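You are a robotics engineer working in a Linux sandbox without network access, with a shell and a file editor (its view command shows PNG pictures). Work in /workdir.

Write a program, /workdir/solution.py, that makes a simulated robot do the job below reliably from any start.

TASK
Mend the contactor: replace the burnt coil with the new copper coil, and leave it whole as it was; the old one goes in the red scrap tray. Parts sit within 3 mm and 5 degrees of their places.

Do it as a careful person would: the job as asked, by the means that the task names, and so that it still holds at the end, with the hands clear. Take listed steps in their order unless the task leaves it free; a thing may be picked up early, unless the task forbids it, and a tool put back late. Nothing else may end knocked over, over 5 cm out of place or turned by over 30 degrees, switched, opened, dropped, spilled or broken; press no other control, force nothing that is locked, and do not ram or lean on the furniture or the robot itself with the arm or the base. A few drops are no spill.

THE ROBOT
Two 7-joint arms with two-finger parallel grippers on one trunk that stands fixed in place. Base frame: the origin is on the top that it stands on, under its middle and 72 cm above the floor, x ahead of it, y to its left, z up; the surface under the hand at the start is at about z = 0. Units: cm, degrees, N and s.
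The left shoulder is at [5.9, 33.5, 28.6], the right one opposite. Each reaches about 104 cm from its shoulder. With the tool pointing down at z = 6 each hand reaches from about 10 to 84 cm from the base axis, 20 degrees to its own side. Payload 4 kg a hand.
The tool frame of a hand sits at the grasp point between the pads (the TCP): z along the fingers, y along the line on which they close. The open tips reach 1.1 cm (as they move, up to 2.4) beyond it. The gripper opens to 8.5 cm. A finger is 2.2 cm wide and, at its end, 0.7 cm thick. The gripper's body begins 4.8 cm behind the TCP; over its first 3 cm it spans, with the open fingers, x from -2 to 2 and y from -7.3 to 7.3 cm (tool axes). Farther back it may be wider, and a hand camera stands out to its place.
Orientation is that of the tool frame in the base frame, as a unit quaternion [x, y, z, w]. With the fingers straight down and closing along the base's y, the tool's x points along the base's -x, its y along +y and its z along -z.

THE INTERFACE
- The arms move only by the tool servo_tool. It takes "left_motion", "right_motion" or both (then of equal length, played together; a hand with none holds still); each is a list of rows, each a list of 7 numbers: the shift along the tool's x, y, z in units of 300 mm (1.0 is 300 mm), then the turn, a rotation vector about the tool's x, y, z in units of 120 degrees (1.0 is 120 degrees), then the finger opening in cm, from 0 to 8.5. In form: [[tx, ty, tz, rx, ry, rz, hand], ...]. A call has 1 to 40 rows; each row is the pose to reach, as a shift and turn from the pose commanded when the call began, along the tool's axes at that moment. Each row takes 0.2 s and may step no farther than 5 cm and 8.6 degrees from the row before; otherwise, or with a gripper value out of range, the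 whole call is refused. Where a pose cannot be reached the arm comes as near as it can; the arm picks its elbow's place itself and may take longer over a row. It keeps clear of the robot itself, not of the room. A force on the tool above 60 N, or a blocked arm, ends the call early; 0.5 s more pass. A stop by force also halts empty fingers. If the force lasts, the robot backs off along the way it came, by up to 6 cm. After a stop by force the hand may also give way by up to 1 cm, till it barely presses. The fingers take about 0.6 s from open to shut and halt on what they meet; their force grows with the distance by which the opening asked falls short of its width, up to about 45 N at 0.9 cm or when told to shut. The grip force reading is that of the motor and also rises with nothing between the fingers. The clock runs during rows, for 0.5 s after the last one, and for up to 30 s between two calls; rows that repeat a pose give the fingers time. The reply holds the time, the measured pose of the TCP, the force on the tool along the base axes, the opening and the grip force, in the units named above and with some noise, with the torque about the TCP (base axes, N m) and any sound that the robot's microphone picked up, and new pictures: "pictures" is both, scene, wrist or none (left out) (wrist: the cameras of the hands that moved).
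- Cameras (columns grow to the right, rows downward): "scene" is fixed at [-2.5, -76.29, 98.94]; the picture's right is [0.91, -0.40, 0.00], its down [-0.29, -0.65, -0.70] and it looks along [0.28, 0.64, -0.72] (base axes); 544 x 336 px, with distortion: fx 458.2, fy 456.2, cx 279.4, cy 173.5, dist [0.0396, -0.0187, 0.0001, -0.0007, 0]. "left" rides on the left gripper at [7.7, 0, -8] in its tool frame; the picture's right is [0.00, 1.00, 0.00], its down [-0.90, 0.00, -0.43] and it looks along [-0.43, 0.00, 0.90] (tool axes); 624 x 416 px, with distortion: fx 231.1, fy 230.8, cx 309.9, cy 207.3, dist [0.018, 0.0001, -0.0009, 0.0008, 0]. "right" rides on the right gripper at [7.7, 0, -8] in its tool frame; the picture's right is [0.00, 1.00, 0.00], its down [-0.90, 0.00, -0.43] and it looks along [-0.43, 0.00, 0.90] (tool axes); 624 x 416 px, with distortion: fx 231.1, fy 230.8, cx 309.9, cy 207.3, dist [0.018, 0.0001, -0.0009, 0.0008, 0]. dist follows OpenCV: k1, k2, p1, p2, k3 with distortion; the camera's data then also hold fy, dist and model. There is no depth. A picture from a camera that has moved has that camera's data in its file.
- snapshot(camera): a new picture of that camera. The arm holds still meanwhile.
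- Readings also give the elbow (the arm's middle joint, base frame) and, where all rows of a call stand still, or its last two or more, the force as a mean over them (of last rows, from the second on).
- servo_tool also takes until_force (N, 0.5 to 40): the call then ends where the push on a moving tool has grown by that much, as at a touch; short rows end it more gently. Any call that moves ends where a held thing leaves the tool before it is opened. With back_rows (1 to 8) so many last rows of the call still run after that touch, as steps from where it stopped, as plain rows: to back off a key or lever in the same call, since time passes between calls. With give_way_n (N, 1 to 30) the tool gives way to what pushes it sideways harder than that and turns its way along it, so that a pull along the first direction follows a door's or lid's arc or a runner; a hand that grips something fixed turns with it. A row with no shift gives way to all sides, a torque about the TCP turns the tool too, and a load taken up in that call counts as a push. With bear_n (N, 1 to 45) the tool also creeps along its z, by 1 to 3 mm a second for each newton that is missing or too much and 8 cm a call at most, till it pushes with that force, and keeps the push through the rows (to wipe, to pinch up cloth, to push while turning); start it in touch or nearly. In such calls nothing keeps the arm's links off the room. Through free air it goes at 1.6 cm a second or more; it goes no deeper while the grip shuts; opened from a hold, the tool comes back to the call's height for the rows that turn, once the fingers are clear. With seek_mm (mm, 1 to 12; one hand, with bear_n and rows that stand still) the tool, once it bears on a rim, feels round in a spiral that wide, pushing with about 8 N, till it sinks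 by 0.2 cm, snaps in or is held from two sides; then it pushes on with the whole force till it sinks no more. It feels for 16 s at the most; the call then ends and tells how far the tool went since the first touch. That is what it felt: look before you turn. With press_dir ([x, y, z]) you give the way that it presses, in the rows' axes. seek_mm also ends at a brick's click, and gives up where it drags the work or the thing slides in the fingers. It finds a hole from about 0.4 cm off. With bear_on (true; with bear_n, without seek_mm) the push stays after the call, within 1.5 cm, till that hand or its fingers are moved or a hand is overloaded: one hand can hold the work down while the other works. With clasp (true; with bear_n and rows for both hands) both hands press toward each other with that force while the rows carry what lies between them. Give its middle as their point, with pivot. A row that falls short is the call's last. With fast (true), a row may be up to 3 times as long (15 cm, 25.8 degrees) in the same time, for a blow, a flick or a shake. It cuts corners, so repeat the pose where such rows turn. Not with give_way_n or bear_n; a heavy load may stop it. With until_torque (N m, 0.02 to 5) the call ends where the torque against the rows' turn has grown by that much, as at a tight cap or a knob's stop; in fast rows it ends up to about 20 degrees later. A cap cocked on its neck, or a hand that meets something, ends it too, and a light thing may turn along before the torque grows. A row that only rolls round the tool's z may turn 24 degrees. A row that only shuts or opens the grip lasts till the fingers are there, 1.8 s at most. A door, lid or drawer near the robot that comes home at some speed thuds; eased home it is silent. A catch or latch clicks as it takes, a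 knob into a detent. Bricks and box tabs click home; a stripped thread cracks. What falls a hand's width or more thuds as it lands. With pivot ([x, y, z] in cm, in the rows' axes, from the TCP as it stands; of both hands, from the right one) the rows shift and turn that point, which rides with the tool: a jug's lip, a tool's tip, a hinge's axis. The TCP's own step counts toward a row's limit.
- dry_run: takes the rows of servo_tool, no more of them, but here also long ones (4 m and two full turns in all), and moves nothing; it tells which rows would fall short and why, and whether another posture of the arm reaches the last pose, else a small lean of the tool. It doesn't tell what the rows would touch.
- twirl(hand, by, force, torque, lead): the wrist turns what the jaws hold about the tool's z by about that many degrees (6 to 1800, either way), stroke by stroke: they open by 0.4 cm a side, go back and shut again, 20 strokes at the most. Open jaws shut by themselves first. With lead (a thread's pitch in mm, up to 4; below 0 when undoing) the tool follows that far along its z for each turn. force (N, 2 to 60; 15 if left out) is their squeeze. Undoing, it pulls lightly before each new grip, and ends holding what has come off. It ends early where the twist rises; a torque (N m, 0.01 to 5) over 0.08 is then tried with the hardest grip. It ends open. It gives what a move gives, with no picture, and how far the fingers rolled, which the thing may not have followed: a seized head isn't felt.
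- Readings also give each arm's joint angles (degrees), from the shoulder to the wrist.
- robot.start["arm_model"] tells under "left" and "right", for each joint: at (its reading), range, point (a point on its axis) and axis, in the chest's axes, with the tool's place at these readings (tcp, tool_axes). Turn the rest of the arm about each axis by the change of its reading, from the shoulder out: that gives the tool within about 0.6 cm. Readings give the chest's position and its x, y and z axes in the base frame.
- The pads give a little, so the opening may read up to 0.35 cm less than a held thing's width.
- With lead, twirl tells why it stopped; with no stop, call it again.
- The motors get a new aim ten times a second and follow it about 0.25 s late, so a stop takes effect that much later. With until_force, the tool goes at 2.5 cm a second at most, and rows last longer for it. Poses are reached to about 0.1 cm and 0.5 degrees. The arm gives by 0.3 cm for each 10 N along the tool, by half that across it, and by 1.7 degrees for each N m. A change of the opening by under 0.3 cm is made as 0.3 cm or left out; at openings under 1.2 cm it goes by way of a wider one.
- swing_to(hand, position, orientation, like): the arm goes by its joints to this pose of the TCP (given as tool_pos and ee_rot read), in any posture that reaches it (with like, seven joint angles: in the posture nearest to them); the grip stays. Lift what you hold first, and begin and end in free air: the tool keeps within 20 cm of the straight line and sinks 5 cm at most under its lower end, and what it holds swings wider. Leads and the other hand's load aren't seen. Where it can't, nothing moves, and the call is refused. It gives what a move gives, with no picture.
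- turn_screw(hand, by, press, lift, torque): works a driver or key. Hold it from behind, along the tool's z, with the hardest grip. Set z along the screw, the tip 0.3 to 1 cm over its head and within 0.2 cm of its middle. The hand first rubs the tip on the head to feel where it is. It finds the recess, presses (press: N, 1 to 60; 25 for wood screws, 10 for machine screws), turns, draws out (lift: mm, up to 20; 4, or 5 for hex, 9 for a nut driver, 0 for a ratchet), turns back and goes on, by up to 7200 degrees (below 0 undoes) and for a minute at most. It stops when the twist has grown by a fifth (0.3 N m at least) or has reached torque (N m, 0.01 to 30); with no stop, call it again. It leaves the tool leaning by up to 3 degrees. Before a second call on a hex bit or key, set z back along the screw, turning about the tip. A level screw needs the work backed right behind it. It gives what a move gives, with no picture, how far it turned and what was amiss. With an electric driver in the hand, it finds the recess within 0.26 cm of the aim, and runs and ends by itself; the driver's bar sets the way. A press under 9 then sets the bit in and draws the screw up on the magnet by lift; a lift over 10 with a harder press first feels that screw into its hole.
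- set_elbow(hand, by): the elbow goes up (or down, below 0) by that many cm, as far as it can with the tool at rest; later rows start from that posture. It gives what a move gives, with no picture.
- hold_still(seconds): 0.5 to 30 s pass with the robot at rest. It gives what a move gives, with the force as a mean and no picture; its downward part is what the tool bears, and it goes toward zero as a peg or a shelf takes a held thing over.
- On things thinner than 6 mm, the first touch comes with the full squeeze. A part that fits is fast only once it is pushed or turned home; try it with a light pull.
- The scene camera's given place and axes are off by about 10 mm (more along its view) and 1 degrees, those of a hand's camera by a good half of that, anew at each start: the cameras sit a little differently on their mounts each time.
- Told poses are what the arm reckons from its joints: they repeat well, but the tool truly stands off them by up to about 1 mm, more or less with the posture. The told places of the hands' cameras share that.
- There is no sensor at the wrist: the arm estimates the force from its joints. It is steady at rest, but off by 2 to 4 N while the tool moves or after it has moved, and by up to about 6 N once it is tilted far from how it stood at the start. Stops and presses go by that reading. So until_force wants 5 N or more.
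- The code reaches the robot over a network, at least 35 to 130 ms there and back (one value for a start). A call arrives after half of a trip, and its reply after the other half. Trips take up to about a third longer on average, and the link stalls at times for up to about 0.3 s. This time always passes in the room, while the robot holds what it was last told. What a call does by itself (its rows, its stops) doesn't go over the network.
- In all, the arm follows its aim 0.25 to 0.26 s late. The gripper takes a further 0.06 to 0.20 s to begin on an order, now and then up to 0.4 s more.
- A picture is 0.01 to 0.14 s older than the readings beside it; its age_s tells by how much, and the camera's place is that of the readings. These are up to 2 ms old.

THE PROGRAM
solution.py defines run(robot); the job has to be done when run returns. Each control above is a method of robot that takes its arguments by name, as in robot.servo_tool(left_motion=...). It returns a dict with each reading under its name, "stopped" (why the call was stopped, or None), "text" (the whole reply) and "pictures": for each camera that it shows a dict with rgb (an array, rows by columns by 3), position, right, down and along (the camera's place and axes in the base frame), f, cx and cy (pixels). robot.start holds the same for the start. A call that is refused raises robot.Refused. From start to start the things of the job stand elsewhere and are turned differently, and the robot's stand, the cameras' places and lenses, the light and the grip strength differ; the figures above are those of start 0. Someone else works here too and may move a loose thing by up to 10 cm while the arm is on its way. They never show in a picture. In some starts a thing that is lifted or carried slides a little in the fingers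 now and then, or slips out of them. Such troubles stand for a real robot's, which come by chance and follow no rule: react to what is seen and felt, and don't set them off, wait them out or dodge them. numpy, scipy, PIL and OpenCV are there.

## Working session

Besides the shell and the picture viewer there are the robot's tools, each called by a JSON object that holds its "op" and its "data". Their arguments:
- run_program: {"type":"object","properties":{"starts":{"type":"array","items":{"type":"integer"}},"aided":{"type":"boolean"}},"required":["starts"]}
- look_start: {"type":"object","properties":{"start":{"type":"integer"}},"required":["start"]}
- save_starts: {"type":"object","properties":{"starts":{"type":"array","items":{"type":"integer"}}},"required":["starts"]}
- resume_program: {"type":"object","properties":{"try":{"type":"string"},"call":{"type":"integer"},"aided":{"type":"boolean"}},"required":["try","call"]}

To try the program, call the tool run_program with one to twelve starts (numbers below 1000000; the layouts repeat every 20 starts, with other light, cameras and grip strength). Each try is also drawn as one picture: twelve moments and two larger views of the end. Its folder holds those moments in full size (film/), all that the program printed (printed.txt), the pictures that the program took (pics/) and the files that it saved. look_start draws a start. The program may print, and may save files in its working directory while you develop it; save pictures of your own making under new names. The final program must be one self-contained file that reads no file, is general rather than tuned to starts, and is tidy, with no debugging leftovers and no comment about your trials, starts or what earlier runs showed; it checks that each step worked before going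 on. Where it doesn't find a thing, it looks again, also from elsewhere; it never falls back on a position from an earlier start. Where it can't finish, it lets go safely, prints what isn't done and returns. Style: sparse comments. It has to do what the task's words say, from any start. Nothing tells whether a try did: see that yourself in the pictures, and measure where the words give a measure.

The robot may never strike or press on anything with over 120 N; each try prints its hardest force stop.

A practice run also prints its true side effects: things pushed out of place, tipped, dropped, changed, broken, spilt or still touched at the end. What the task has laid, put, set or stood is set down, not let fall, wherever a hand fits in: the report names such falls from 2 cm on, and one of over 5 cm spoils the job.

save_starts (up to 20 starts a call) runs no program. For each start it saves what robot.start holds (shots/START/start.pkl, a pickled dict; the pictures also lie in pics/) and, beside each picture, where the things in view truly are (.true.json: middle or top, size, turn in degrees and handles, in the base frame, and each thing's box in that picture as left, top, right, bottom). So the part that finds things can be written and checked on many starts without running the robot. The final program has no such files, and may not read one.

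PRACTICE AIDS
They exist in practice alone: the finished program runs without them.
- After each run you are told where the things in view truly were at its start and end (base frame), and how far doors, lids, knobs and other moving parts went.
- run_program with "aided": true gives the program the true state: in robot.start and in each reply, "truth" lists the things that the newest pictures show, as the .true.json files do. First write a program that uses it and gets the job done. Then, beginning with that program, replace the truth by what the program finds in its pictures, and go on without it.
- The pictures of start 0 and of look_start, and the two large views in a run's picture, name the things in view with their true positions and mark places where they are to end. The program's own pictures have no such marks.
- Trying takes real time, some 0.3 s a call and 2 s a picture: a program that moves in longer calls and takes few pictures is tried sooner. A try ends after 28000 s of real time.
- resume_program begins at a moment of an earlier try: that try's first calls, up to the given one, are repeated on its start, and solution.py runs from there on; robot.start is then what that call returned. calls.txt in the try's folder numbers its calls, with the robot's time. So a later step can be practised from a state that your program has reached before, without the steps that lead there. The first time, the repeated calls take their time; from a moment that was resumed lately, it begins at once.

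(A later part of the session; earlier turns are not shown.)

```bash
cd /workdir; ls; ls dev src; wc -l src/*; cat src/30_kin.py; cat /tmp/ed.py
```

```text
dev
pics
runs
shots
solution.py
src
src_bak1
src_bak2
src_bak3
start0
v
dev:
a1.py
a2.py
build.sh
c1.py
c2.py
drop.py
e1.py
e2.py
e3.py
e4.py
e5.py
g1.py
g2.py
g3.py
g4.py
h.py
keep012
kin.py
lg.py
lg.sh
lib0.py
lib2.py
mont.py
mounts.pkl
moves.py
o1.py
p1.py
p2.py
p3.py
p4.py
p5.py
p6.py
s1.py
s2.py
sum.sh
t1.py
t_kin.py
u1.py
u2.py
u3.py
vis.py
wrap.py
x1.py
x2.py

src:
00_head.py
10_shapes.py
20_view.py
25_find.py
30_kin.py
40_arm.py
50_things.py
60_bench.py
65_plan.py
70_job.py
   81 src/00_head.py
  185 src/10_shapes.py
  152 src/20_view.py
  115 src/25_find.py
  146 src/30_kin.py
  133 src/40_arm.py
   86 src/50_things.py
  330 src/60_bench.py
  118 src/65_plan.py
  235 src/70_job.py
 1581 total


# ---------------------------------------------------------------- arm postures

ELBOW_HEIGHT = 50.0
SHELF_UNDERSIDE = 67.5
BEFORE_LEAFLET, OVER_LEAFLET = 52.0, 29.5
USUAL_POSTURE = np.array([-10.0, 55.0, -80.0, 110.0, 55.0, 75.0, 60.0])


class Kinematics:
    """The joint model of one arm, used to keep its elbow out and below the wall shelf."""

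    def __init__(self, start, side):
        model = start['arm_model'][side]
        chest = Pose(start['chest position'], np.array(start['chest axes']).T)
        self.outward = 1 if side == 'left' else -1
        self.at = np.array(model['at'])
        self.points = chest(model['point'])
        self.axes = unit(np.array(model['axis']) @ chest.R.T)
        self.tool = chest @ Pose(model['tcp'], np.array(model['tool_axes']).T)
        self.limits = np.array(model['range']).T + [[3], [-3]]
        self.shoulder = self.points[1]
        self.upper, self.fore, self.hand = np.linalg.norm(
            np.diff([*self.points[1::2], self.tool.p], axis=0), axis=1)

    def forward(self, joints):
        """Tool positions, tool axes, elbows and wrists for rows of joint angles."""
        turns = np.radians(np.atleast_2d(joints) - self.at)
        R, t, places = np.tile(np.eye(3), (len(turns), 1, 1)), np.zeros((len(turns), 3)), []
        for point, axis, angle in zip(self.points, self.axes, turns.T):
            places.append(R @ point + t)
            R = R @ from_vector(angle[:, None] * axis)
            t = places[-1] - R @ point
        return R @ self.tool.p + t, R @ self.tool.R, places[3], places[5]

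    def pose(self, joints):
        p, R, _, _ = self.forward(joints)
        return Pose(p[0], R[0])

    def elbow_for(self, pose, swivel=None):
        reach = pose.p - self.hand * pose.R[:, 2] - self.shoulder
        length = min(np.linalg.norm(reach), self.upper + self.fore - 0.1)
        along = unit(reach)
        run = (self.upper ** 2 - self.fore ** 2 + length ** 2) / (2 * length)
        centre, radius = self.shoulder + run * along, np.sqrt(max(self.upper ** 2 - run ** 2, 1))
        up = unit(UP - along[2] * along)
        if swivel is None:
            swivel = np.arccos(np.clip((ELBOW_HEIGHT - centre[2]) / (radius * up[2]), -0.3, 0.9))
        side = self.outward * np.cross(up, along)
        return centre + radius * (np.cos(swivel) * up + np.sin(swivel) * side)

    def solve(self, pose, seed=USUAL_POSTURE, swivel=None):
        """Joint angles for a tool pose, or None where it is out of reach."""
        elbow = self.elbow_for(pose, swivel)

        def errors(joints):
            p, R, elbows, _ = self.forward(joints)
            return np.hstack([p - pose.p, 30 * to_vector(R @ pose.R.T), 0.05 * (elbows - elbow)])

        def slopes(joints):
            rows = errors(joints + np.vstack([np.zeros(7), 1e-3 * np.eye(7)]))
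            return (rows[1:] - rows[0]).T / 1e-3

        low, high = self.limits.copy()
        low[6], high[6] = -540, 540
        joints = least_squares(lambda q: errors(q)[0], np.clip(seed, low + 1, high - 1), slopes,
                               bounds=(low, high), max_nfev=40, ftol=1e-4).x
        joints[6] = (joints[6] + 180) % 360 - 180
        left = errors(joints)[0]
        if np.linalg.norm(left[:6]) > 0.15 or abs(joints[6]) > self.limits[1, 6]:
            return None
        return joints

    def angles(self, pose):
        """Yaw, pitch and roll from pointing down; the yaw runs round the side on which the wrist has room."""
        yaw, pitch, roll = Rotation.from_matrix(pose.R @ DOWN).as_euler('ZYX', degrees=True)
        return np.array([self.outward * ((self.outward * yaw + 110) % 360 - 110), pitch, roll])

    def posture(self, pose):
        """Joint angles with the elbow out and the wrist neither straight nor wound round, or None."""
        joints = self.solve(pose)
        if joints is None or joints[5] < 12 or abs(joints[6] + self.outward * self.angles(pose)[0] - 80) > 150:
            return None
        return joints if 38 < self.forward(joints)[2][0, 2] < ELBOW_HEIGHT + 5 else None

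    def hazards(self, start):
        """A function that rates a swing between two postures by how near it comes to the room and the robot."""
        (tcp0,), _, elbow0, wrist0 = self.forward(start)
        edges = np.arange(25.0, 45.0, 2.5)[:, None]

        def room(places):
            return np.hypot(np.maximum(edges - places[:, 0], 0), np.maximum(SHELF_UNDERSIDE - places[:, 2], 0))

        edges = edges[room(elbow0)[:, 0] > 6.5]
        elbow_room, wrist_room = np.minimum(room(elbow0), 9.5), np.minimum(room(wrist0), 7)

        def rate(a, b):
            share = np.linspace(0, 1, 25)[:, None]
            tcp, R, elbow, wrist = self.forward(a + share * (b - a))
            x, y, z = tcp.T
            faults = [3 * (elbow_room - room(elbow)), 3 * (wrist_room - room(wrist)),
                      3 * np.min([x - BEFORE_LEAFLET, OVER_LEAFLET - 0.5 - z,
                                  2 * np.linalg.norm((tcp - tcp0)[:, :2], axis=1)], axis=0),
                      3 * (x - max(tcp0[0], 56) - 0.5),
                      min(z[0], z[-1]) - 3 - z, 19 + 8 * np.linalg.norm(R[:, :2, 2], axis=1) - z,
                      min(self.outward * tcp0[1], 20) - self.outward * y, self.outward * y - 65,
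                      min(self.outward * elbow0[0, 1], 10) - self.outward * elbow[:, 1], 45 - elbow[:, 2],
                      18 - np.linalg.norm((tcp - self.shoulder)[:, :2], axis=1),
                      np.linalg.norm(tcp - tcp[0] - share * (tcp[-1] - tcp[0]), axis=1) - 12]
            return sum(np.max(fault, initial=0) ** 2 for fault in faults) + 0.003 * np.abs(b - a).max()

        return rate

    def way_out(self, joints, goal):
        """Postures that lead from any posture to the usual one at goal, over the leaflet and clear of the shelf."""
        start, rate = self.pose(joints), self.hazards(joints)

        def stations(place):
            found = [self.solve(Pose(place, start.R), seed, swivel) for swivel in np.radians(np.arange(-75, 76, 15))
                     for seed in ([joints, USUAL_POSTURE] if swivel > 0 else [joints])]
            return [posture for posture in found if posture is not None]

        places = [start.p + share * (goal.p - start.p) for share in (0, 0.2, 0.5, 1)]
        if start.p[0] > BEFORE_LEAFLET + 1:
            places[:2] = [[x, start.p[1], max(start.p[2], OVER_LEAFLET)] for x in (start.p[0], BEFORE_LEAFLET - 2)]
        layers = [stations(place) for place in places]
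        best = [(0.0, [joints])]
        for layer in [*layers, layers[-1], [self.posture(goal)]]:
            best += [min(((total + rate(way[-1], posture) + 0.05, way + [posture]) for total, way in best),
                         key=lambda item: item[0]) for posture in layer]
        total, way = best[-1]
        return (way if total < 3 else self.ease(way, rate))[1:]

    def ease(self, way, rate):
        """Halves the swings of a way and shifts the postures between them for as long as that helps."""
        way = [posture for a, b in zip(way, way[1:]) for posture in (a, (a + b) / 2)] + way[-1:]
        rates, chance = list(map(rate, way, way[1:])), np.random.default_rng(0)
        for _ in range(4000):
            k = chance.integers(1, len(way) - 1)
            if rates[k - 1] + rates[k] > 1.3:
                posture = np.clip(way[k] + chance.normal(0, chance.choice([2, 6, 15]), 7), *self.limits)
                both = rate(way[k - 1], posture), rate(posture, way[k + 1])
                if sum(both) < rates[k - 1] + rates[k]:
                    way[k], rates[k - 1:k + 1] = posture, both
        return way
import re
def sub(f,a,b,n=1):
    p='/workdir/src/'+f; s=open(p).read()
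    assert s.count(a)>=1,(f,a)
    assert n==0 or s.count(a)==n,(f,a,s.count(a))
    open(p,'w').write(s.replace(a,b))
```

```bash
cd /workdir; cat src/00_head.py src/40_arm.py
```

```text
"""Replace a contactor's burnt coil. Lengths in cm, angles in degrees, forces in N."""
import collections
import contextlib
import functools
import itertools

import cv2
import numpy as np
from scipy.optimize import least_squares
from scipy.spatial.transform import Rotation

UP = np.array([0.0, 0.0, 1.0])
DOWN = np.diag([-1.0, 1.0, -1.0])


class Setback(Exception):
    """A step that went wrong and may be tried again after a new look."""


class Shortfall(Setback):
    """A hand did not get to where it was sent."""


class Defeat(Exception):
    """The job cannot be finished."""


def turn(axis, degrees):
    return Rotation.from_euler(axis, degrees, degrees=True).as_matrix()


def from_vector(radians):
    return Rotation.from_rotvec(radians).as_matrix()


def to_vector(matrix):
    return Rotation.from_matrix(matrix).as_rotvec()


def angle_of(matrix):
    return np.degrees(np.linalg.norm(to_vector(matrix)))


def lean_of(axis):
    """The angle between a unit vector and the vertical."""
    return np.degrees(np.arccos(np.clip(axis[..., 2], -1, 1)))


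def unit(v):
    return v / np.maximum(np.linalg.norm(v, axis=-1, keepdims=True), 1e-9)


class Pose:
    def __init__(self, p=(0, 0, 0), R=None):
        self.p = np.array(p, float)
        self.R = np.eye(3) if R is None else np.array(R, float)

    def __matmul__(self, other):
        return Pose(self.p + self.R @ other.p, self.R @ other.R)

    def __add__(self, shift):
        return Pose(self.p + shift, self.R)

    def __call__(self, points):
        return np.asarray(points) @ self.R.T + self.p

    def inverse(self):
        return Pose(-self.R.T @ self.p, self.R.T)

    def at_height(self, z):
        return Pose([self.p[0], self.p[1], z], self.R)

    def backed(self, distance):
        return self + -distance * self.R[:, 2]

    def near(self, other, distance, degrees):
        return np.linalg.norm(self.p - other.p) < distance and angle_of(self.R @ other.R.T) < degrees


def pointing_down(p, yaw=0.0, pitch=0.0):
    return Pose(p, turn('z', yaw) @ DOWN @ turn('y', pitch))


# ---------------------------------------------------------------- moving an arm

APPROACH = 6.5


class Arm:
    def __init__(self, robot, side):
        self.robot, self.side = robot, side
        self.model, self.mount = Kinematics(robot.start, side), Mount()
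        self.outward = self.model.outward
        self.doorstep = pointing_down([28, 38 * self.outward, 22])
        self.reply = robot.start
        self.aim = self.pose
        self.opening = 8.5
        self.parked = self.askew = False
        self.hold = self.load = self.in_hand = None

    def reading(self, name):
        return self.reply[f'{self.side}_{name}']

    @property
    def pose(self):
        return Pose(self.reading('tool_pos'), Rotation.from_quat(self.reading('ee_rot')).as_matrix())

    @property
    def gap(self):
        return self.reading('finger_gap')

    def heard(self, sound):
        return any(line.startswith('heard') and sound in line for line in self.reply['text'].splitlines())

    def call(self, control, goal=None, **arguments):
        """Runs a control, keeps track of the load, and tells why it was stopped, if it was."""
        try:
            self.reply = getattr(self.robot, control)(**arguments)
        except self.robot.Refused as refusal:
            raise Setback(f'a move was refused: {refusal}') from refusal
        stopped = self.reply['stopped']
        if goal:
            self.aim, self.parked = self.pose if stopped else goal, False
        if self.load:
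            part = self.load
            part.pose = self.pose @ self.in_hand
            if 'left the tool' in (stopped or '') or self.gap < self.opening + 0.15:
                self.load = None
                part.lose()
                raise Setback(f'the {part.name} slipped out of the fingers')
        return stopped

    def look(self):
        picture = self.robot.snapshot(camera=self.side)['pictures'][self.side]
        return View(picture, self.mount, self.pose, self.gap)

    def move(self, goal=None, opening=None, step=2.0, hold=1, **options):
        goal = goal or self.aim
        if opening is not None:
            self.opening = min(opening, 8.5)
        way = self.aim.inverse() @ goal
        spin = np.degrees(to_vector(way.R))
        count = int(np.clip(np.ceil(max(np.linalg.norm(way.p) / step, np.linalg.norm(spin) / 6)), 1, 40 - hold))
        rows = [[*map(float, np.r_[way.p / 30, spin / 120] * min(k + 1, count) / count), float(self.opening)]
                for k in range(count + hold)]
        return self.call('servo_tool', goal, **{f'{self.side}_motion': rows}, **options)

    def glide(self, goal, **options):
        """A straight move that should meet nothing."""
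        stopped = not self.aim.near(goal, 0.01, 0.1) and self.move(goal, **options)
        if stopped or not self.pose.near(goal, 0.45, 3):
            raise Shortfall(f'the {self.side} hand did not get to where it was sent')

    def feel(self, goal, force, step):
        """A straight move that gives up at a touch; tells whether it went all the way."""
        stopped = self.move(goal, step=step, until_force=force)
        if not self.pose.near(goal, 0.2, 2):
            self.aim = self.pose
        return not stopped

    def press(self, force, **options):
        """Bears straight down from where the tool is."""
        self.move(hold=6, bear_n=force, press_dir=(-UP @ self.aim.R).tolist(), **options)
        self.aim = self.pose

    def let_go(self):
        self.load = None
        self.move(opening=self.hold.opening, hold=2)
        self.feel(self.aim.backed(APPROACH), 15, step=2.0)
        self.hold = None

    def swing(self, goal, posture):
        try:
            stopped = self.call('swing_to', goal, hand=self.side, position=goal.p.tolist(), like=posture.tolist(),
                                orientation=Rotation.from_matrix(goal.R).as_quat().tolist())
        except Setback as setback:
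            if not isinstance(setback.__cause__, self.robot.Refused):
                raise
            stopped = self.move(goal)
        if stopped:
            raise Shortfall(f'the {self.side} arm was stopped on its way')

    def between(self, start, goal):
        """Poses along the straight way."""
        a, b = self.model.angles(start), self.model.angles(goal)
        count = 2 + int(np.linalg.norm(goal.p - start.p) / 2.5 + np.abs(b - a).max() / 20)
        return [Pose(start.p + share * (goal.p - start.p),
                     Rotation.from_euler('ZYX', a + share * (b - a), degrees=True).as_matrix() @ DOWN)
                for share in np.linspace(0, 1, count)]

    def straight(self, a, b):
        share = np.linspace(0, 1, 9)[:, None]
        tcp, R, elbow, _ = self.model.forward(a + share * (b - a))
        stray = tcp - tcp[0] - share * (tcp[-1] - tcp[0])
        lean = R[:, :, 2] - unit(R[0, :, 2] + share * (R[-1, :, 2] - R[0, :, 2]))
        return (np.abs(stray).max() < 1.0 and stray[:, 2].min() > -0.4 and np.abs(lean).max() < 0.08
                and np.abs(b - a).max() < 120 and elbow[:, 2].max() < max(elbow[0, 2], ELBOW_HEIGHT + 5) + 0.5)

    def travel(self, goal):
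        """Goes along the straight way in swings, which keep the arm in its usual posture."""
        stops = [(pose, self.model.posture(pose)) for pose in self.between(self.aim, goal)]
        if stops[-1][1] is None:
            raise Setback(f'the {self.side} hand cannot reach {goal.p.round(1)}')
        stops = [stop for stop in stops if stop[1] is not None]
        while stops:
            now = np.array(self.reading('joint angles'))
            k = max(i for i, (_, posture) in enumerate(stops) if i == 0 or self.straight(now, posture))
            self.swing(*stops[k])
            stops = stops[k + 1:]
        self.glide(goal)

    def unfold(self):
        for posture in self.model.way_out(np.array(self.reading('joint angles')), self.doorstep):
            self.swing(self.model.pose(posture), posture)
```

```bash
cd /workdir; cat src/50_things.py src/60_bench.py
```

```text
# ---------------------------------------------------------------- the things of the job

def yawed(ups, step, span=360):
    """Orientations that turn each of a thing's directions upward, at every yaw."""
    tips = [from_vector(unit(np.cross(up, UP) + [1e-6, 0, 0]) * np.radians(lean_of(up))) for up in unit(np.array(ups))]
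    return [turn('z', yaw) @ tip for tip in tips for yaw in range(0, span, step)]


class Thing:
    """Something that stands flat; its pose is that of the middle of its foot."""

    def __init__(self, name, shape):
        self.name, self.shape, self.solid = name, shape, shape
        self.pose = self.last_seen = None
        self.rests = yawed([UP], 10, 180)
        self.half = np.zeros(3)

    def lose(self):
        self.pose, self.last_seen = None, self.pose or self.last_seen

    def height(self, R):
        return np.abs(R[2]) @ self.half


Grip = collections.namedtuple('Grip', 'tool width cost square')


class Part(Thing):
    """A part of the contactor; its pose is that of its middle."""

    def __init__(self, name, shape, size, seat, lead, depth):
        super().__init__(name, shape)
        self.half, self.seat, self.lead = np.array(size) / 2, Pose(seat * UP), lead
        self.solid = Shape().box(*size[:2], -self.half[2], self.half[2])
        self.round = size[0] == size[1]
        if self.round:
            self.twins = [turn('z', yaw) @ turn('x', flip) for yaw in range(0, 360, 30) for flip in (0, 180)]
            self.rests = [np.eye(3)] + yawed([[1, 0, 0]], 15, 180)
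            self.leans = yawed([turn('y', tilt)[2] for tilt in (15, 30, 45, 60, 75)], 20)
        else:
            self.twins = [np.eye(3), turn('z', 180)]
            self.rests = yawed([UP, -UP], 15, 180) + yawed([[1, 0, 0], [0, 1, 0]], 15)
            heights = np.linspace(-0.98, 0.98, 45)
            self.leans = yawed([turn('z', 68.75 * k % 180) @ [np.sqrt(1 - z * z), 0, z]
                                for k, z in enumerate(heights)], 20)
        self.grips = list(self.ways_to_grip(depth))
        self.stances = [R @ twin for R in self.rests for twin in self.twins]

    def tipped(self, R):
        lean = lean_of(R[:, 2])
        return min(lean, 180 - lean) if self.round else lean

    def ways_to_grip(self, depth):
        """Square grips come along the part's axis, as seating needs; the others are for righting it."""
        for yaw, pitch in itertools.product(range(0, 360, 30 if self.round else 90), range(0, 360, 15)):
            R, width = pointing_down([0, 0, 0], yaw, pitch).R, 2 * self.half[int(yaw % 180 == 0)]
            holds = [(deep, aside, cost + 12 * abs(aside) + 10 * (width > 7), False)
                     for deep, cost in ((0.7, 12), (0.2, 18), (-0.5, 45)) for aside in (0, -0.5, 0.5)]
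            if pitch % 180 == 0 if self.round else pitch == yaw % 180 == 0:
                holds.append((depth, 0, 0, True))
            for deep, aside, cost, square in holds:
                yield Grip(Pose(R @ [aside, 0, deep - fingertip(width)], R), width, cost, square)

    def twin_near(self, pose, R):
        """The same placing of the part, with its axes as near as may be to the given ones."""
        if self.round:
            axis = pose.R[:, 2] * np.sign(pose.R[:, 2] @ R[:, 2] + 1e-9)
            return Pose(pose.p, Rotation.align_vectors([axis], [R[:, 2]])[0].as_matrix() @ R)
        return Pose(pose.p, max((pose.R @ twin for twin in self.twins), key=lambda each: np.trace(each @ R.T)))

    def tidy(self, pose):
        """For a round part: axes with z upward and y level."""
        if not self.round:
            return pose
        axis = pose.R[:, 2] * np.sign(pose.R[2, 2] + 1e-9)
        yaw = np.degrees(np.arctan2(axis[1], axis[0])) if lean_of(axis) > 5 else 0
        return self.twin_near(pose, turn('z', yaw) @ turn('y', lean_of(axis)))


def lettering(pose, view):
    """The pattern of the print on the head's top."""
    face = lattice(np.linspace(-1.9, 1.9, 29), np.linspace(-2.6, 2.6, 39), [3.2])
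    grey = np.log(sample(view.tones, view.project(pose(face)))[:, 0, 0] + 6).reshape(29, 39)
    return unit((cv2.GaussianBlur(grey, (0, 0), 0.8) - cv2.GaussianBlur(grey, (0, 0), 3)).ravel())


# ---------------------------------------------------------------- knowing where everything is

class Bench:
    def __init__(self, robot):
        self.arms = [Arm(robot, 'right'), Arm(robot, 'left')]
        self.board = Thing('board', BOARD)
        self.base = Thing('contactor base', BASE)
        self.tray = Thing('scrap tray', TRAY)
        self.head = Part('head', HEAD, (7.6, 5.6, 6.8), seat=7.05, lead=1.3, depth=0.7)
        self.spring = Part('spring', SPRING, (2.72, 2.72, 2.0), seat=6.26, lead=0.45, depth=0.3)
        self.old = Part('burnt coil', BURNT_COIL, (3.8, 4.4, 3.2), seat=4.08, lead=2.25, depth=-0.1)
        self.new = Part('new coil', NEW_COIL, (3.8, 4.4, 3.2), seat=4.08, lead=2.25, depth=-0.1)
        self.parts = [self.head, self.spring, self.old, self.new]
        self.things = [self.base, self.tray, *self.parts]
        self.print = None

    def other(self, arm):
        return self.arms[arm is self.arms[0]]

    def all_known(self):
        return all(thing.pose for thing in self.things)

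    def screens(self, but):
        """What may hide a thing."""
        return [(thing.shape, thing.pose) for thing in self.things
                if thing.pose and thing is not but and thing.shape.opaque]

    def clutter(self):
        """What may be mistaken for a thing that is sought."""
        return [(BOARD_LABEL, self.board.pose), (BASE_LABEL, self.base.pose or self.base.last_seen),
                (LEAFLET, self.board.pose @ LEAFLET_PLACE), *((part.solid, part.pose) for part in self.parts if part.pose)]

    def obstacles(self, but):
        solids = [(thing.solid, thing.pose) for thing in self.things if thing.pose and thing is not but]
        if self.board.pose:
            solids += [(BOARD, self.board.pose), (LEAFLET, self.board.pose @ LEAFLET_PLACE)]
        return solids + [(DESK, Pose())]

    def clear(self, shape, pose, margin, but=None):
        return all(clearance(shape, pose, *obstacle) > margin for obstacle in [*self.obstacles(but), (TRUNK, Pose())])

    def level(self, places):
        """The height of the flat surface under each place."""
        level = np.zeros(places.shape[:-1])
        for thing, z in ((self.board, 0), (self.tray, 0.4), (self.base, PLATE_TOP)):
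            if thing.pose:
                inside = (np.abs(thing.pose.inverse()(places)) < thing.shape.size / 2)[..., :2].all(axis=-1)
                level = np.where(inside, BOARD_TOP + z, level)
        return level

    def seated(self, part):
        if not (part.pose and self.base.pose) or self.arm.load is part:
            return False
        seat = self.base.pose @ part.seat
        pose = part.pose if part is self.head else part.twin_near(part.pose, seat.R)
        return pose.near(seat, 0.5, 5) and abs(pose.p[2] - seat.p[2]) < 0.25

    def resting_on(self, part, thing):
        """Whether a part that is not in the hand has its middle over the thing."""
        if not (part.pose and thing.pose) or self.arm.load is part:
            return False
        return (np.abs(thing.pose.inverse()(part.pose.p)) < thing.shape.size / 2 - 1.5)[:2].all()

    def in_the_way(self, part):
        """Whether a part lies on or against the contactor's body, or in the scrap tray."""
        room = clearance(part.solid, part.pose, HEAD, self.base.pose @ self.head.seat)
        return self.arm.load is not part and room < 0.3 or self.resting_on(part, self.tray)

    # ---- moving about

    def roomy(self, arm, pose):
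        """Whether the hand is well clear of everything, and its load too, even if that slides down."""
        bodies = [(gripper(arm.gap, whole=True), pose)]
        bodies += [(arm.load.solid, pose @ arm.in_hand + -slide * UP) for slide in (0, 1.8) if arm.load]
        return all(clearance(*body, *obstacle) > 1.4 for body in bodies for obstacle in self.obstacles(arm.load))

    def way(self, arm, goal):
        """The ends of the way from the hand to a goal, raised till it clears everything."""
        lowest = min(arm.aim.p[2], goal.p[2], 24) if self.all_known() else 22 if arm.load else 17
        for height in np.arange(lowest, 24.5, 0.5):
            ends = [pose.at_height(max(height, pose.p[2])) for pose in (arm.aim, goal)]
            if all(self.roomy(arm, pose) for pose in arm.between(*ends)):
                break
        return ends

    def go(self, arm, goal):
        start, end = self.way(arm, goal)
        arm.glide(start)
        arm.travel(end)
        arm.glide(goal)

    def park(self, arm):
        if not arm.parked:
            if arm.outward * arm.aim.p[1] < 44:
                self.go(arm, arm.doorstep)
            self.go(arm, pointing_down([21, 57 * arm.outward, 22], 45 * arm.outward))
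            arm.parked = True

    def use(self, arm):
        self.park(self.other(arm))
        self.arm = arm
        if arm.parked:
            arm.travel(arm.doorstep)

    def look_round(self, place, count):
        """Pictures of a place from up to count sides."""
        views = []
        for arm in [self.arm] if self.arm.load else [self.arm, self.other(self.arm)]:
            for pitch, yaw in itertools.product((0, -20, 45, 20), (0, 60, -55, 120, 180, -105)):
                if len(views) == count:
                    return views
                poses = [pointing_down(place, yaw * arm.outward, pitch).backed(distance) for distance in (11, 14, 17, 20)]
                pose = next((each for each in poses if each.p[2] > 19 * bool(arm.load) and self.roomy(arm, each)), None)
                if (pose and self.clear(gripper(arm.gap, whole=True), pose, 1.4, arm.load)
                        and arm.model.posture(pose) is not None):
                    with contextlib.suppress(Shortfall):
                        self.use(arm)
                        self.go(arm, pose)
                        views.append(arm.look())
        return views

    # ---- getting the bearings

    def find_contactor(self):
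        tiles = lattice(np.arange(18, 52, 7.5), np.arange(-30, 35, 7.5), [BOARD_TOP])
        for yaws, x, y in (([0], 30, 22), (range(-90, 90, 6), 34, 14), (range(-90, 90, 6), 26, 12)):
            for arm in self.arms:
                self.use(arm)
                arm.travel(pointing_down([x, y * arm.outward, 24]))
                guesses = [Pose(tile, turn('z', yaw)) for tile in tiles for yaw in yaws]
                seen = search(CONTACTOR, guesses, shifts_within(3.75, 0.75), [arm.look()], spread=UPRIGHT)
                if seen.edges > 0.45 and seen.colour > 0.6 and seen.length > 300:
                    return seen.pose.at_height(BOARD_TOP)
        raise Setback('the contactor is not in sight')

    def calibrate(self, arm, rough):
        """Finds how the hand's camera sits, from the contactor as seen from several sides."""
        self.use(arm)
        views = []
        for shift, yaw, pitch in (([2, 0, 19], 0, 0), ([0, 0, 15], 50, 0), ([0, 0, 15], -45, 0), ([-2, 0, 15], 0, -20)):
            pose = pointing_down(rough.p + shift, yaw * arm.outward, pitch)
            if arm.model.posture(pose) is not None:
                arm.travel(pose)
                views.append(arm.look())
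        places = [search(CONTACTOR, [rough], shifts_within(3, 0.5, 2), [view], spread=UPRIGHT).pose.p for view in views]
        rows = np.vstack([np.hstack([np.eye(3), -view.camera.R]) for view in views] + [[0, 0, 10, 0, 0, 0]])
        first = np.linalg.lstsq(rows, np.r_[np.ravel(places), 10 * BOARD_TOP], rcond=None)[0]
        arm.mount.correct(np.r_[first[3:], 0, 0, 0])
        pose = fit(CONTACTOR, Pose(first[:3], rough.R).at_height(BOARD_TOP), views,
                   reaches=(8, 6, 5, 4, 3, 2, 2, 1.5), mount=arm.mount)
        if len(views) < 3 or Sighting(CONTACTOR, pose, views).edges < 0.6:
            arm.mount.correct(-arm.mount.error)
            raise Setback(f'the {arm.side} camera could not be set true')
        return pose, views

    def take_bearings(self):
        for arm in self.arms:
            if not arm.parked:
                arm.unfold()
        pose, views = self.find_contactor(), []
        for arm in (self.arm, self.other(self.arm)):
            pose, more = self.calibrate(arm, pose)
            views += more
        self.base.pose = pose
        for part in (self.head, self.spring, self.old):
            part.pose = pose @ part.seat
        self.print = lettering(self.head.pose, views[-len(more)])
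        self.board.pose = search(BOARD, [pose], shifts_within(8), views, self.screens(None)).pose
        for thing in (self.tray, self.new):
            self.find(thing, views[::2])

    # ---- keeping track

    def standing(self, thing, pose):
        """The pose laid flat on the surface under it, where it is nearly so."""
        if thing not in self.parts:
            return pose
        axis = np.abs(pose.R[2]).argmax()
        up = pose.R[:, axis] * np.sign(pose.R[2, axis])
        if thing is self.spring and axis < 2:
            up = unit(UP - pose.R[:, 2] * pose.R[2, 2])
        R = from_vector(unit(np.cross(up, UP)) * np.radians(lean_of(up))) @ pose.R
        heights = [self.level(pose.p) + thing.half[axis]]
        if axis == 2 and np.linalg.norm((pose.p - self.base.pose.p)[:2]) < 0.4:
            heights.append((self.base.pose @ thing.seat).p[2])
        flat = [Pose(pose.p, R).at_height(z) for z in heights]
        return next((each for each in flat if each.near(pose, 0.25, 5)), None)

    def confirm(self, thing, views, reach=0.8):
        """Looks for a thing near its known pose: True if it is there, None if that place is hidden."""
        others = self.screens(thing)
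        seen = Sighting(thing.shape, thing.pose, views, others)
        if seen.length < 0.3 * Sighting(thing.shape, thing.pose, views).length or seen.length < 50:
            return None
        spread = RESTING if self.standing(thing, thing.pose) else np.array([0.1, 0.1, 0.1, 0.02, 0.02, 0.02])
        seen = best_of(refine(thing.shape, thing.pose, views, others, spread, reaches=(4, 3, 2, 1.5)),
                       search(thing.shape, [thing.pose], shifts_within(reach, 0.2), views, others, spread))
        if seen.sure:
            self.note(thing, seen.pose, views)
        return seen.sure

    def note(self, thing, pose, views):
        """Records a pose; the head's lettering tells which way round it lies, and the base takes its parts along."""
        if thing is self.head and not self.seated(thing):
            pose = thing.twin_near(pose, (thing.pose or thing.last_seen).R)
            patterns = [lettering(pose, view) for view in views if pose.R[:, 2] @ unit(view.camera.p - pose.p) > 0.6]
            if sum((pattern[::-1] - pattern) @ self.print for pattern in patterns) > 0.25:
                pose = pose @ Pose(R=turn('z', 180))
        if thing is self.base:
            thing.pose = before = thing.pose or thing.last_seen
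            if pose.R[:, 0] @ before.R[:, 0] < 0:
                pose = pose @ Pose(R=turn('z', 180))
            for part in filter(self.seated, self.parts):
                part.pose = pose @ before.inverse() @ part.pose
        thing.pose = thing.tidy(pose) if thing in self.parts else pose

    def check(self, thing, view):
        """Insists that a thing is still where it was, as far as the picture tells."""
        if self.confirm(thing, [view]) is False:
            thing.lose()
            raise Setback(f'the {thing.name} is not where it was')

    def inspect(self, part, view):
        """Insists that a part which was let go lies as it was put."""
        others = self.screens(part)
        seen = refine(part.shape, part.pose, [view], others, np.array([0.3, 0.3, 0.3, 0.05, 0.05, 0.1]))
        if not seen.sure or not seen.pose.near(part.pose, 0.45, 8):
            part.lose()
            raise Setback(f'the {part.name} did not stay as it was put')
        self.check(part, view)

    def check_load(self, view):
        """Sees how the held part sits between the fingers; tells whether that is as it was."""
        arm, part = self.arm, self.arm.load
        tool, before, askew = arm.pose, arm.in_hand, arm.askew
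        play, swing = (0.0, 0) if part.round else (1.0, 30)
        spread, down = np.array([0.02 + play / 2, 0.02, 0.5, 1e-3, 1e-3, 1e-3]), unit(-UP @ tool.R * [1, 0, 1])
        seen = refine(part.shape, part.pose, [view], (), spread, axes=tool.R)
        guesses = [tool @ Pose(before.p + slide * down, turn('y', pitch) @ before.R)
                   for slide in np.arange(0, part.half[2] + 0.6, 0.3 + play) for pitch in range(-swing, swing + 1, 6)]
        slid = search(part.shape, guesses, shifts_within(play, 0.2)[:, [0, 2, 1]] @ tool.R.T, [view], (),
                      spread + [0, 0.03, 0, 0.01, swing / 300, 0.01], axes=tool.R)
        if slid.edges > seen.edges + 0.1 and slid.merit > seen.merit:
            seen = slid
        if seen.sure:
            part.pose, arm.in_hand = seen.pose, tool.inverse() @ seen.pose
        meant = part.twin_near(arm.hold.grip.tool.inverse(), arm.in_hand.R)
        arm.askew |= not (seen.sure and arm.in_hand.near(meant, 1.0, 8))
        return arm.askew == askew and arm.in_hand.near(before, 0.6, 5)

    def identify(self, thing, place, views, thorough=False):
        """The best sighting of a thing about a place: lying flat, or if thorough in any pose."""
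        others = self.screens(thing)
        level = self.level(place) if thing in self.parts else BOARD_TOP
        guesses = [Pose(place, R).at_height(level + thing.height(R)) for R in thing.rests]
        shifts = shifts_within(0.2 * thing.shape.size.max() + 1.2, 0.5)
        best = search(thing.shape, guesses, shifts, views, others, tries=8 if thorough else 2)
        if thing in self.parts and np.linalg.norm((place - self.base.pose.p)[:2]) < 5:
            best = best_of(best, refine(thing.shape, self.base.pose @ thing.seat, views, others))
        if thorough and thing in self.parts:
            best = best_of(best, refine(thing.shape, best.pose, views, others, FREE))
            if best.edges < 0.75:
                guesses = [Pose(place, R) for R in thing.rests + thing.leans]
                best = best_of(best, search(thing.shape, guesses, shifts_within(1.5, 0.5, 1.5), views, others, FREE, 25))
        return best

    def believable(self, thing, seen, views):
        """Whether enough of a sighting is in view; a part must be neither sunk into anything nor afloat."""
        pose = seen.pose
        if not seen.sure or seen.edges < 0.52 or seen.length < 0.35 * Sighting(thing.shape, pose, views).length:
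            return False
        rival = {self.old: self.new, self.new: self.old}.get(thing)
        if rival and Sighting(rival.shape, pose, views, self.screens(thing)).colour > seen.colour:
            return False
        return thing not in self.parts or (pose.p[2] > self.level(pose.p) + thing.half.min() - 0.4
                                           and self.clear(POINT, pose, -0.8, thing)
                                           and not self.clear(thing.solid, pose, 0.4, thing))

    def places(self, thing):
        """Where a thing's middle may be: on a flat surface, and higher up on the contactor."""
        grid = self.board.pose(lattice(np.arange(-26, 14, 0.8), np.arange(-48, 48, 0.8), [0]))
        grid[:, 2] = self.level(grid) + max(thing.half.min(), 1)
        raised = grid[self.level(grid) > BOARD_TOP + 1]
        return grid, np.vstack([raised + z * UP for z in np.arange(1, 7.5)])

    def suspects(self, thing, views):
        """The places at which the pictures hint at a thing, each with its best sighting there."""
        flat, raised = self.places(thing)
        spots = seeds(thing.shape, flat, views, self.clutter(), 6)
        if thing in self.parts:
            spots += [*seeds(thing.shape, raised, views, self.clutter(), 2), (self.base.pose @ thing.seat).p]
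        return [(spot, self.identify(thing, spot, views)) for spot in spots]

    def hunt(self, thing):
        """Close looks at what may be a thing: round where it was last seen, then all over the board and beside it."""
        lookouts = [(thing.last_seen.p * [1, 1, 0] + 8 * UP, 2)] if thing.last_seen else []
        lookouts += [(self.board.pose([x, y, 8]), 1) for x in (0, -9) for y in (-14, 14, -30, 30, 0)]
        places, suspects, tried = np.vstack(self.places(thing)), [], []
        for lookout in lookouts + [None] * 3:
            suspects += self.suspects(thing, self.look_round(*lookout)) if lookout else []
            fresh = (place for place, seen in sorted(suspects, key=lambda item: -item[1].promise)
                     if (seen.promise > 0.6 or not lookout) and all(np.linalg.norm(place - each) > 2.5 for each in tried))
            for place in itertools.islice(fresh, 2):
                tried.append(place)
                views = self.look_round(place, 3 if thing in self.parts else 1)
                near = places[np.linalg.norm(places - place, axis=1) < 4]
                spot, = seeds(thing.shape, near, views, self.clutter(), 1) or [place]
                if thing in self.parts and np.linalg.norm(spot - place) > 2:
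                    views += self.look_round(spot, 2)
                yield self.identify(thing, spot, views, thorough=True), views

    def find(self, thing, views=()):
        at_hand = sorted((seen for _, seen in self.suspects(thing, views)), key=lambda seen: -seen.promise) if views else []
        for seen, views in itertools.chain(zip(at_hand, [views]), self.hunt(thing)):
            if self.believable(thing, seen, views):
                return self.note(thing, self.standing(thing, seen.pose) or seen.pose, views)
        raise Defeat(f'the {thing.name} is not to be found')

    def review(self):
        """Finds what is lost and, if the hands are free, makes sure of the rest."""
        for thing in sorted(self.things, key=lambda each: each is not self.base and bool(each.pose)):
            inside = thing in (self.spring, self.old, self.new) and self.seated(thing) and self.seated(self.head)
            if thing.pose and not (inside or self.arm.load):
                if self.confirm(thing, self.look_round(thing.pose.p, 1)) is False:
                    thing.lose()
            if not thing.pose:
                self.find(thing)
```

```bash
cd /workdir; cat src/70_job.py
```

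```text
# ---------------------------------------------------------------- the job

MOST_REPEATS = 4
MOST_MOVES = 50


class Repair:
    def __init__(self, robot):
        self.bench = bench = Bench(robot)
        self.planner = Planner(bench)
        self.stack = [bench.new, bench.spring, bench.head]
        self.latched = False

    def fitted(self):
        return list(itertools.takewhile(self.bench.seated, self.stack if self.latched else self.stack[:2]))

    def next_move(self):
        """The part to move now and where it may go, best first; None when all is done."""
        bench, planner, fitted = self.bench, self.planner, self.fitted()
        loose = [part for part in self.stack if part not in fitted]
        in_the_way = [part for part in loose[::-1] if bench.in_the_way(part)]
        if in_the_way:
            part, goals = in_the_way[0], []
        elif not bench.resting_on(bench.old, bench.tray):
            part, goals = bench.old, planner.scrap(bench.old)
        elif loose:
            part, goals = loose[0], planner.seat(loose[0])
        else:
            return None
        if bench.arm.load and (bench.arm.load is not part or bench.arm.askew and part in self.stack):
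            part, goals = bench.arm.load, []
        return part, goals + planner.aside(part)

    # ---- taking a part

    def take(self, part, goals):
        bench, (part, hold) = self.bench, self.planner.first_hold(part, goals)
        arm, axes = hold.arm, part.pose.R

        def sighted():
            bench.check(part, arm.look())
            return part.twin_near(part.pose, axes) @ hold.grip.tool

        bench.use(arm)
        bench.go(arm, (part.pose @ hold.grip.tool).backed(APPROACH))
        arm.move(opening=hold.opening)
        tool, arm.hold = sighted(), hold
        arm.glide(tool.backed(APPROACH))
        if not arm.feel(tool, 10, step=1.0):
            raise Setback(f'the hand met something on its way to the {part.name}')
        tool = sighted()
        if not arm.aim.near(tool, 0.4, 8):
            raise Setback(f'the {part.name} has moved')
        arm.glide(tool)
        arm.move(opening=hold.grip.width - 0.35 if part.round else 0, hold=3)
        if abs(arm.gap - hold.grip.width) > 0.3:
            raise Setback(f'the fingers missed the {part.name}')
        held = arm.pose.inverse() @ part.pose
        arm.in_hand = Pose(held.p * [1, 0, 1], part.twin_near(hold.grip.tool.inverse(), held.R).R)
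        arm.load, arm.askew = part, False
        self.latched &= part is not bench.head
        self.lift(arm, part)

    def lift(self, arm, part):
        if not arm.feel(arm.aim + (part.lead + 0.3) * UP, 10, step=0.3):
            self.pull_off(arm, part)

    def pull_off(self, arm, part):
        """Pulls a part out of its seat while the other hand holds the base down."""
        helper, start = self.bench.other(arm), arm.pose
        foothold = self.planner.foothold(helper, start)
        try:
            if foothold:
                helper.travel(helper.doorstep)
                helper.move(opening=0)
                helper.travel(foothold.backed(8))
                helper.glide(foothold)
                helper.press(30, bear_on=True)
            arm.move(start + 3.3 * UP, step=0.15)
            if not arm.pose.near(start + 3.3 * UP, 0.3, 3):
                arm.move(start)
                arm.let_go()
                raise Setback(f'the {part.name} does not come off')
        finally:
            if foothold:
                helper.move(foothold, step=0.4)
                helper.move(foothold.backed(8))
                helper.travel(helper.doorstep)
                helper.move(opening=8.5)
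                self.bench.park(helper)

    # ---- putting it down

    def put(self, part, goals):
        """Carries the held part to the first goal that allows it; breaks off where it slides in the fingers."""
        bench, arm = self.bench, self.bench.arm
        for goal in goals:
            pose = self.planner.landing(arm.hold, part, arm.in_hand, goal)
            if pose:
                break
        else:
            raise Setback(f'there is no place for the {part.name}')
        for move, end in zip((arm.glide, arm.travel), bench.way(arm, pose @ arm.in_hand.inverse())):
            move(end)
            view = arm.look()
            if not bench.check_load(view):
                return
        if goal.kind == 'seat':
            self.insert(arm, part, bench.base.pose.inverse() @ pose, view)
        else:
            if goal.kind == 'scrap':
                pose = self.follow(bench.tray, pose, view)
            self.set_down(arm, part, pose)
        arm.let_go()
        if bench.standing(part, pose):
            bench.inspect(part, arm.look())
        else:
            part.lose()
            bench.find(part)

    def follow(self, thing, pose, view):
        """Checks on a thing, and moves a pose along with it."""
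        before = thing.pose.p
        self.bench.check(thing, view)
        return pose + (thing.pose.p - before) * [1, 1, 0]

    def set_down(self, arm, part, pose):
        tool = pose @ arm.in_hand.inverse()
        if arm.feel(tool + 0.8 * UP, 8, step=1.0):
            arm.move(tool + -1.5 * UP, step=0.25, until_force=6)
        part.pose = self.bench.standing(part, part.pose.at_height(pose.p[2])) or part.pose

    def insert(self, arm, part, seat, view):
        """Lines the part up with its seat, both seen in one picture, and pushes it home."""
        bench, clips = self.bench, part is self.bench.head

        def target():
            bench.check(bench.base, view)
            home = bench.base.pose @ seat
            if part is bench.spring:
                bench.check(bench.new, view)
                home.p[:2] = bench.new.pose.p[:2]
            return home

        def is_home():
            low = part.pose.p[2] < home.p[2] + 0.22
            return arm.heard('snap') or low and not (clips and arm.feel(arm.pose + 0.6 * UP, 10, step=0.1))

        if not arm.feel(target() @ arm.in_hand.inverse() + (part.lead + 0.6) * UP, 8, step=1.0):
            raise Setback(f'the {part.name} met something above its seat')
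        view = arm.look()
        if not bench.check_load(view):
            raise Setback(f'the {part.name} slid in the fingers')
        home = target()
        tool, force = home @ arm.in_hand.inverse(), 40 if clips else 6
        arm.glide(tool + (part.lead + 0.3) * UP, step=0.5)
        arm.move(tool + -(0.8 + 0.03 * force) * UP, step=0.2, until_force=force)
        if not is_home():
            arm.move(arm.pose + 0.1 * UP)
            arm.press(45 if clips else 12, seek_mm=4)
            if not is_home():
                raise Setback(f'the {part.name} does not go home')
        part.pose, self.latched = home, clips

    # ---- the whole

    def recover(self):
        """Frees the hand and looks again; a load is set aside to be taken anew, unless something was lost."""
        bench, arm = self.bench, self.bench.arm
        arm.call('hold_still', seconds=1.0)
        if arm.load:
            arm.askew |= bench.all_known()
            self.lift(arm, arm.load)
        elif arm.hold:
            arm.let_go()
        else:
            arm.feel(arm.pose + 2 * UP, 15, step=1.0)
        bench.review()

    def work(self):
        bench, setbacks, troubled = self.bench, collections.Counter(), False
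        for _ in range(MOST_MOVES):
            try:
                if not bench.board.pose:
                    bench.take_bearings()
                elif troubled:
                    self.recover()
                troubled = False
                move = self.next_move()
                if not move:
                    bench.review()
                    if not self.next_move():
                        return
                elif bench.arm.load:
                    self.put(*move)
                else:
                    self.take(*move)
            except Setback as setback:
                print(f'Setback: {setback}.')
                setbacks[str(setback)] += 1
                troubled = True
                if setbacks[str(setback)] > MOST_REPEATS:
                    break
        raise Defeat('trying again did not help')

    def give_up(self):
        bench, arm = self.bench, self.bench.arm
        with contextlib.suppress(Setback):
            if arm.load and bench.base.pose:
                self.put(arm.load, self.planner.aside(arm.load))
        with contextlib.suppress(Setback):
            if arm.load:
                arm.move(arm.aim.at_height(0), step=0.5, until_force=6)
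        with contextlib.suppress(Setback):
            if arm.hold:
                arm.let_go()
        if not bench.resting_on(bench.old, bench.tray):
            print('Not done: the burnt coil is not in the scrap tray.')
        for part in self.stack[len(self.fitted()):]:
            print(f'Not done: the {part.name} is not fitted in the mended contactor.')


def run(robot):
    repair = Repair(robot)
    try:
        repair.work()
        print('Done: the new coil is in, the contactor is closed and the burnt coil is in the scrap tray.')
    except Defeat as defeat:
        print(f'Stopped: {defeat}.')
        repair.give_up()
    for arm in repair.bench.arms:
        with contextlib.suppress(Setback):
            repair.bench.park(arm)
```

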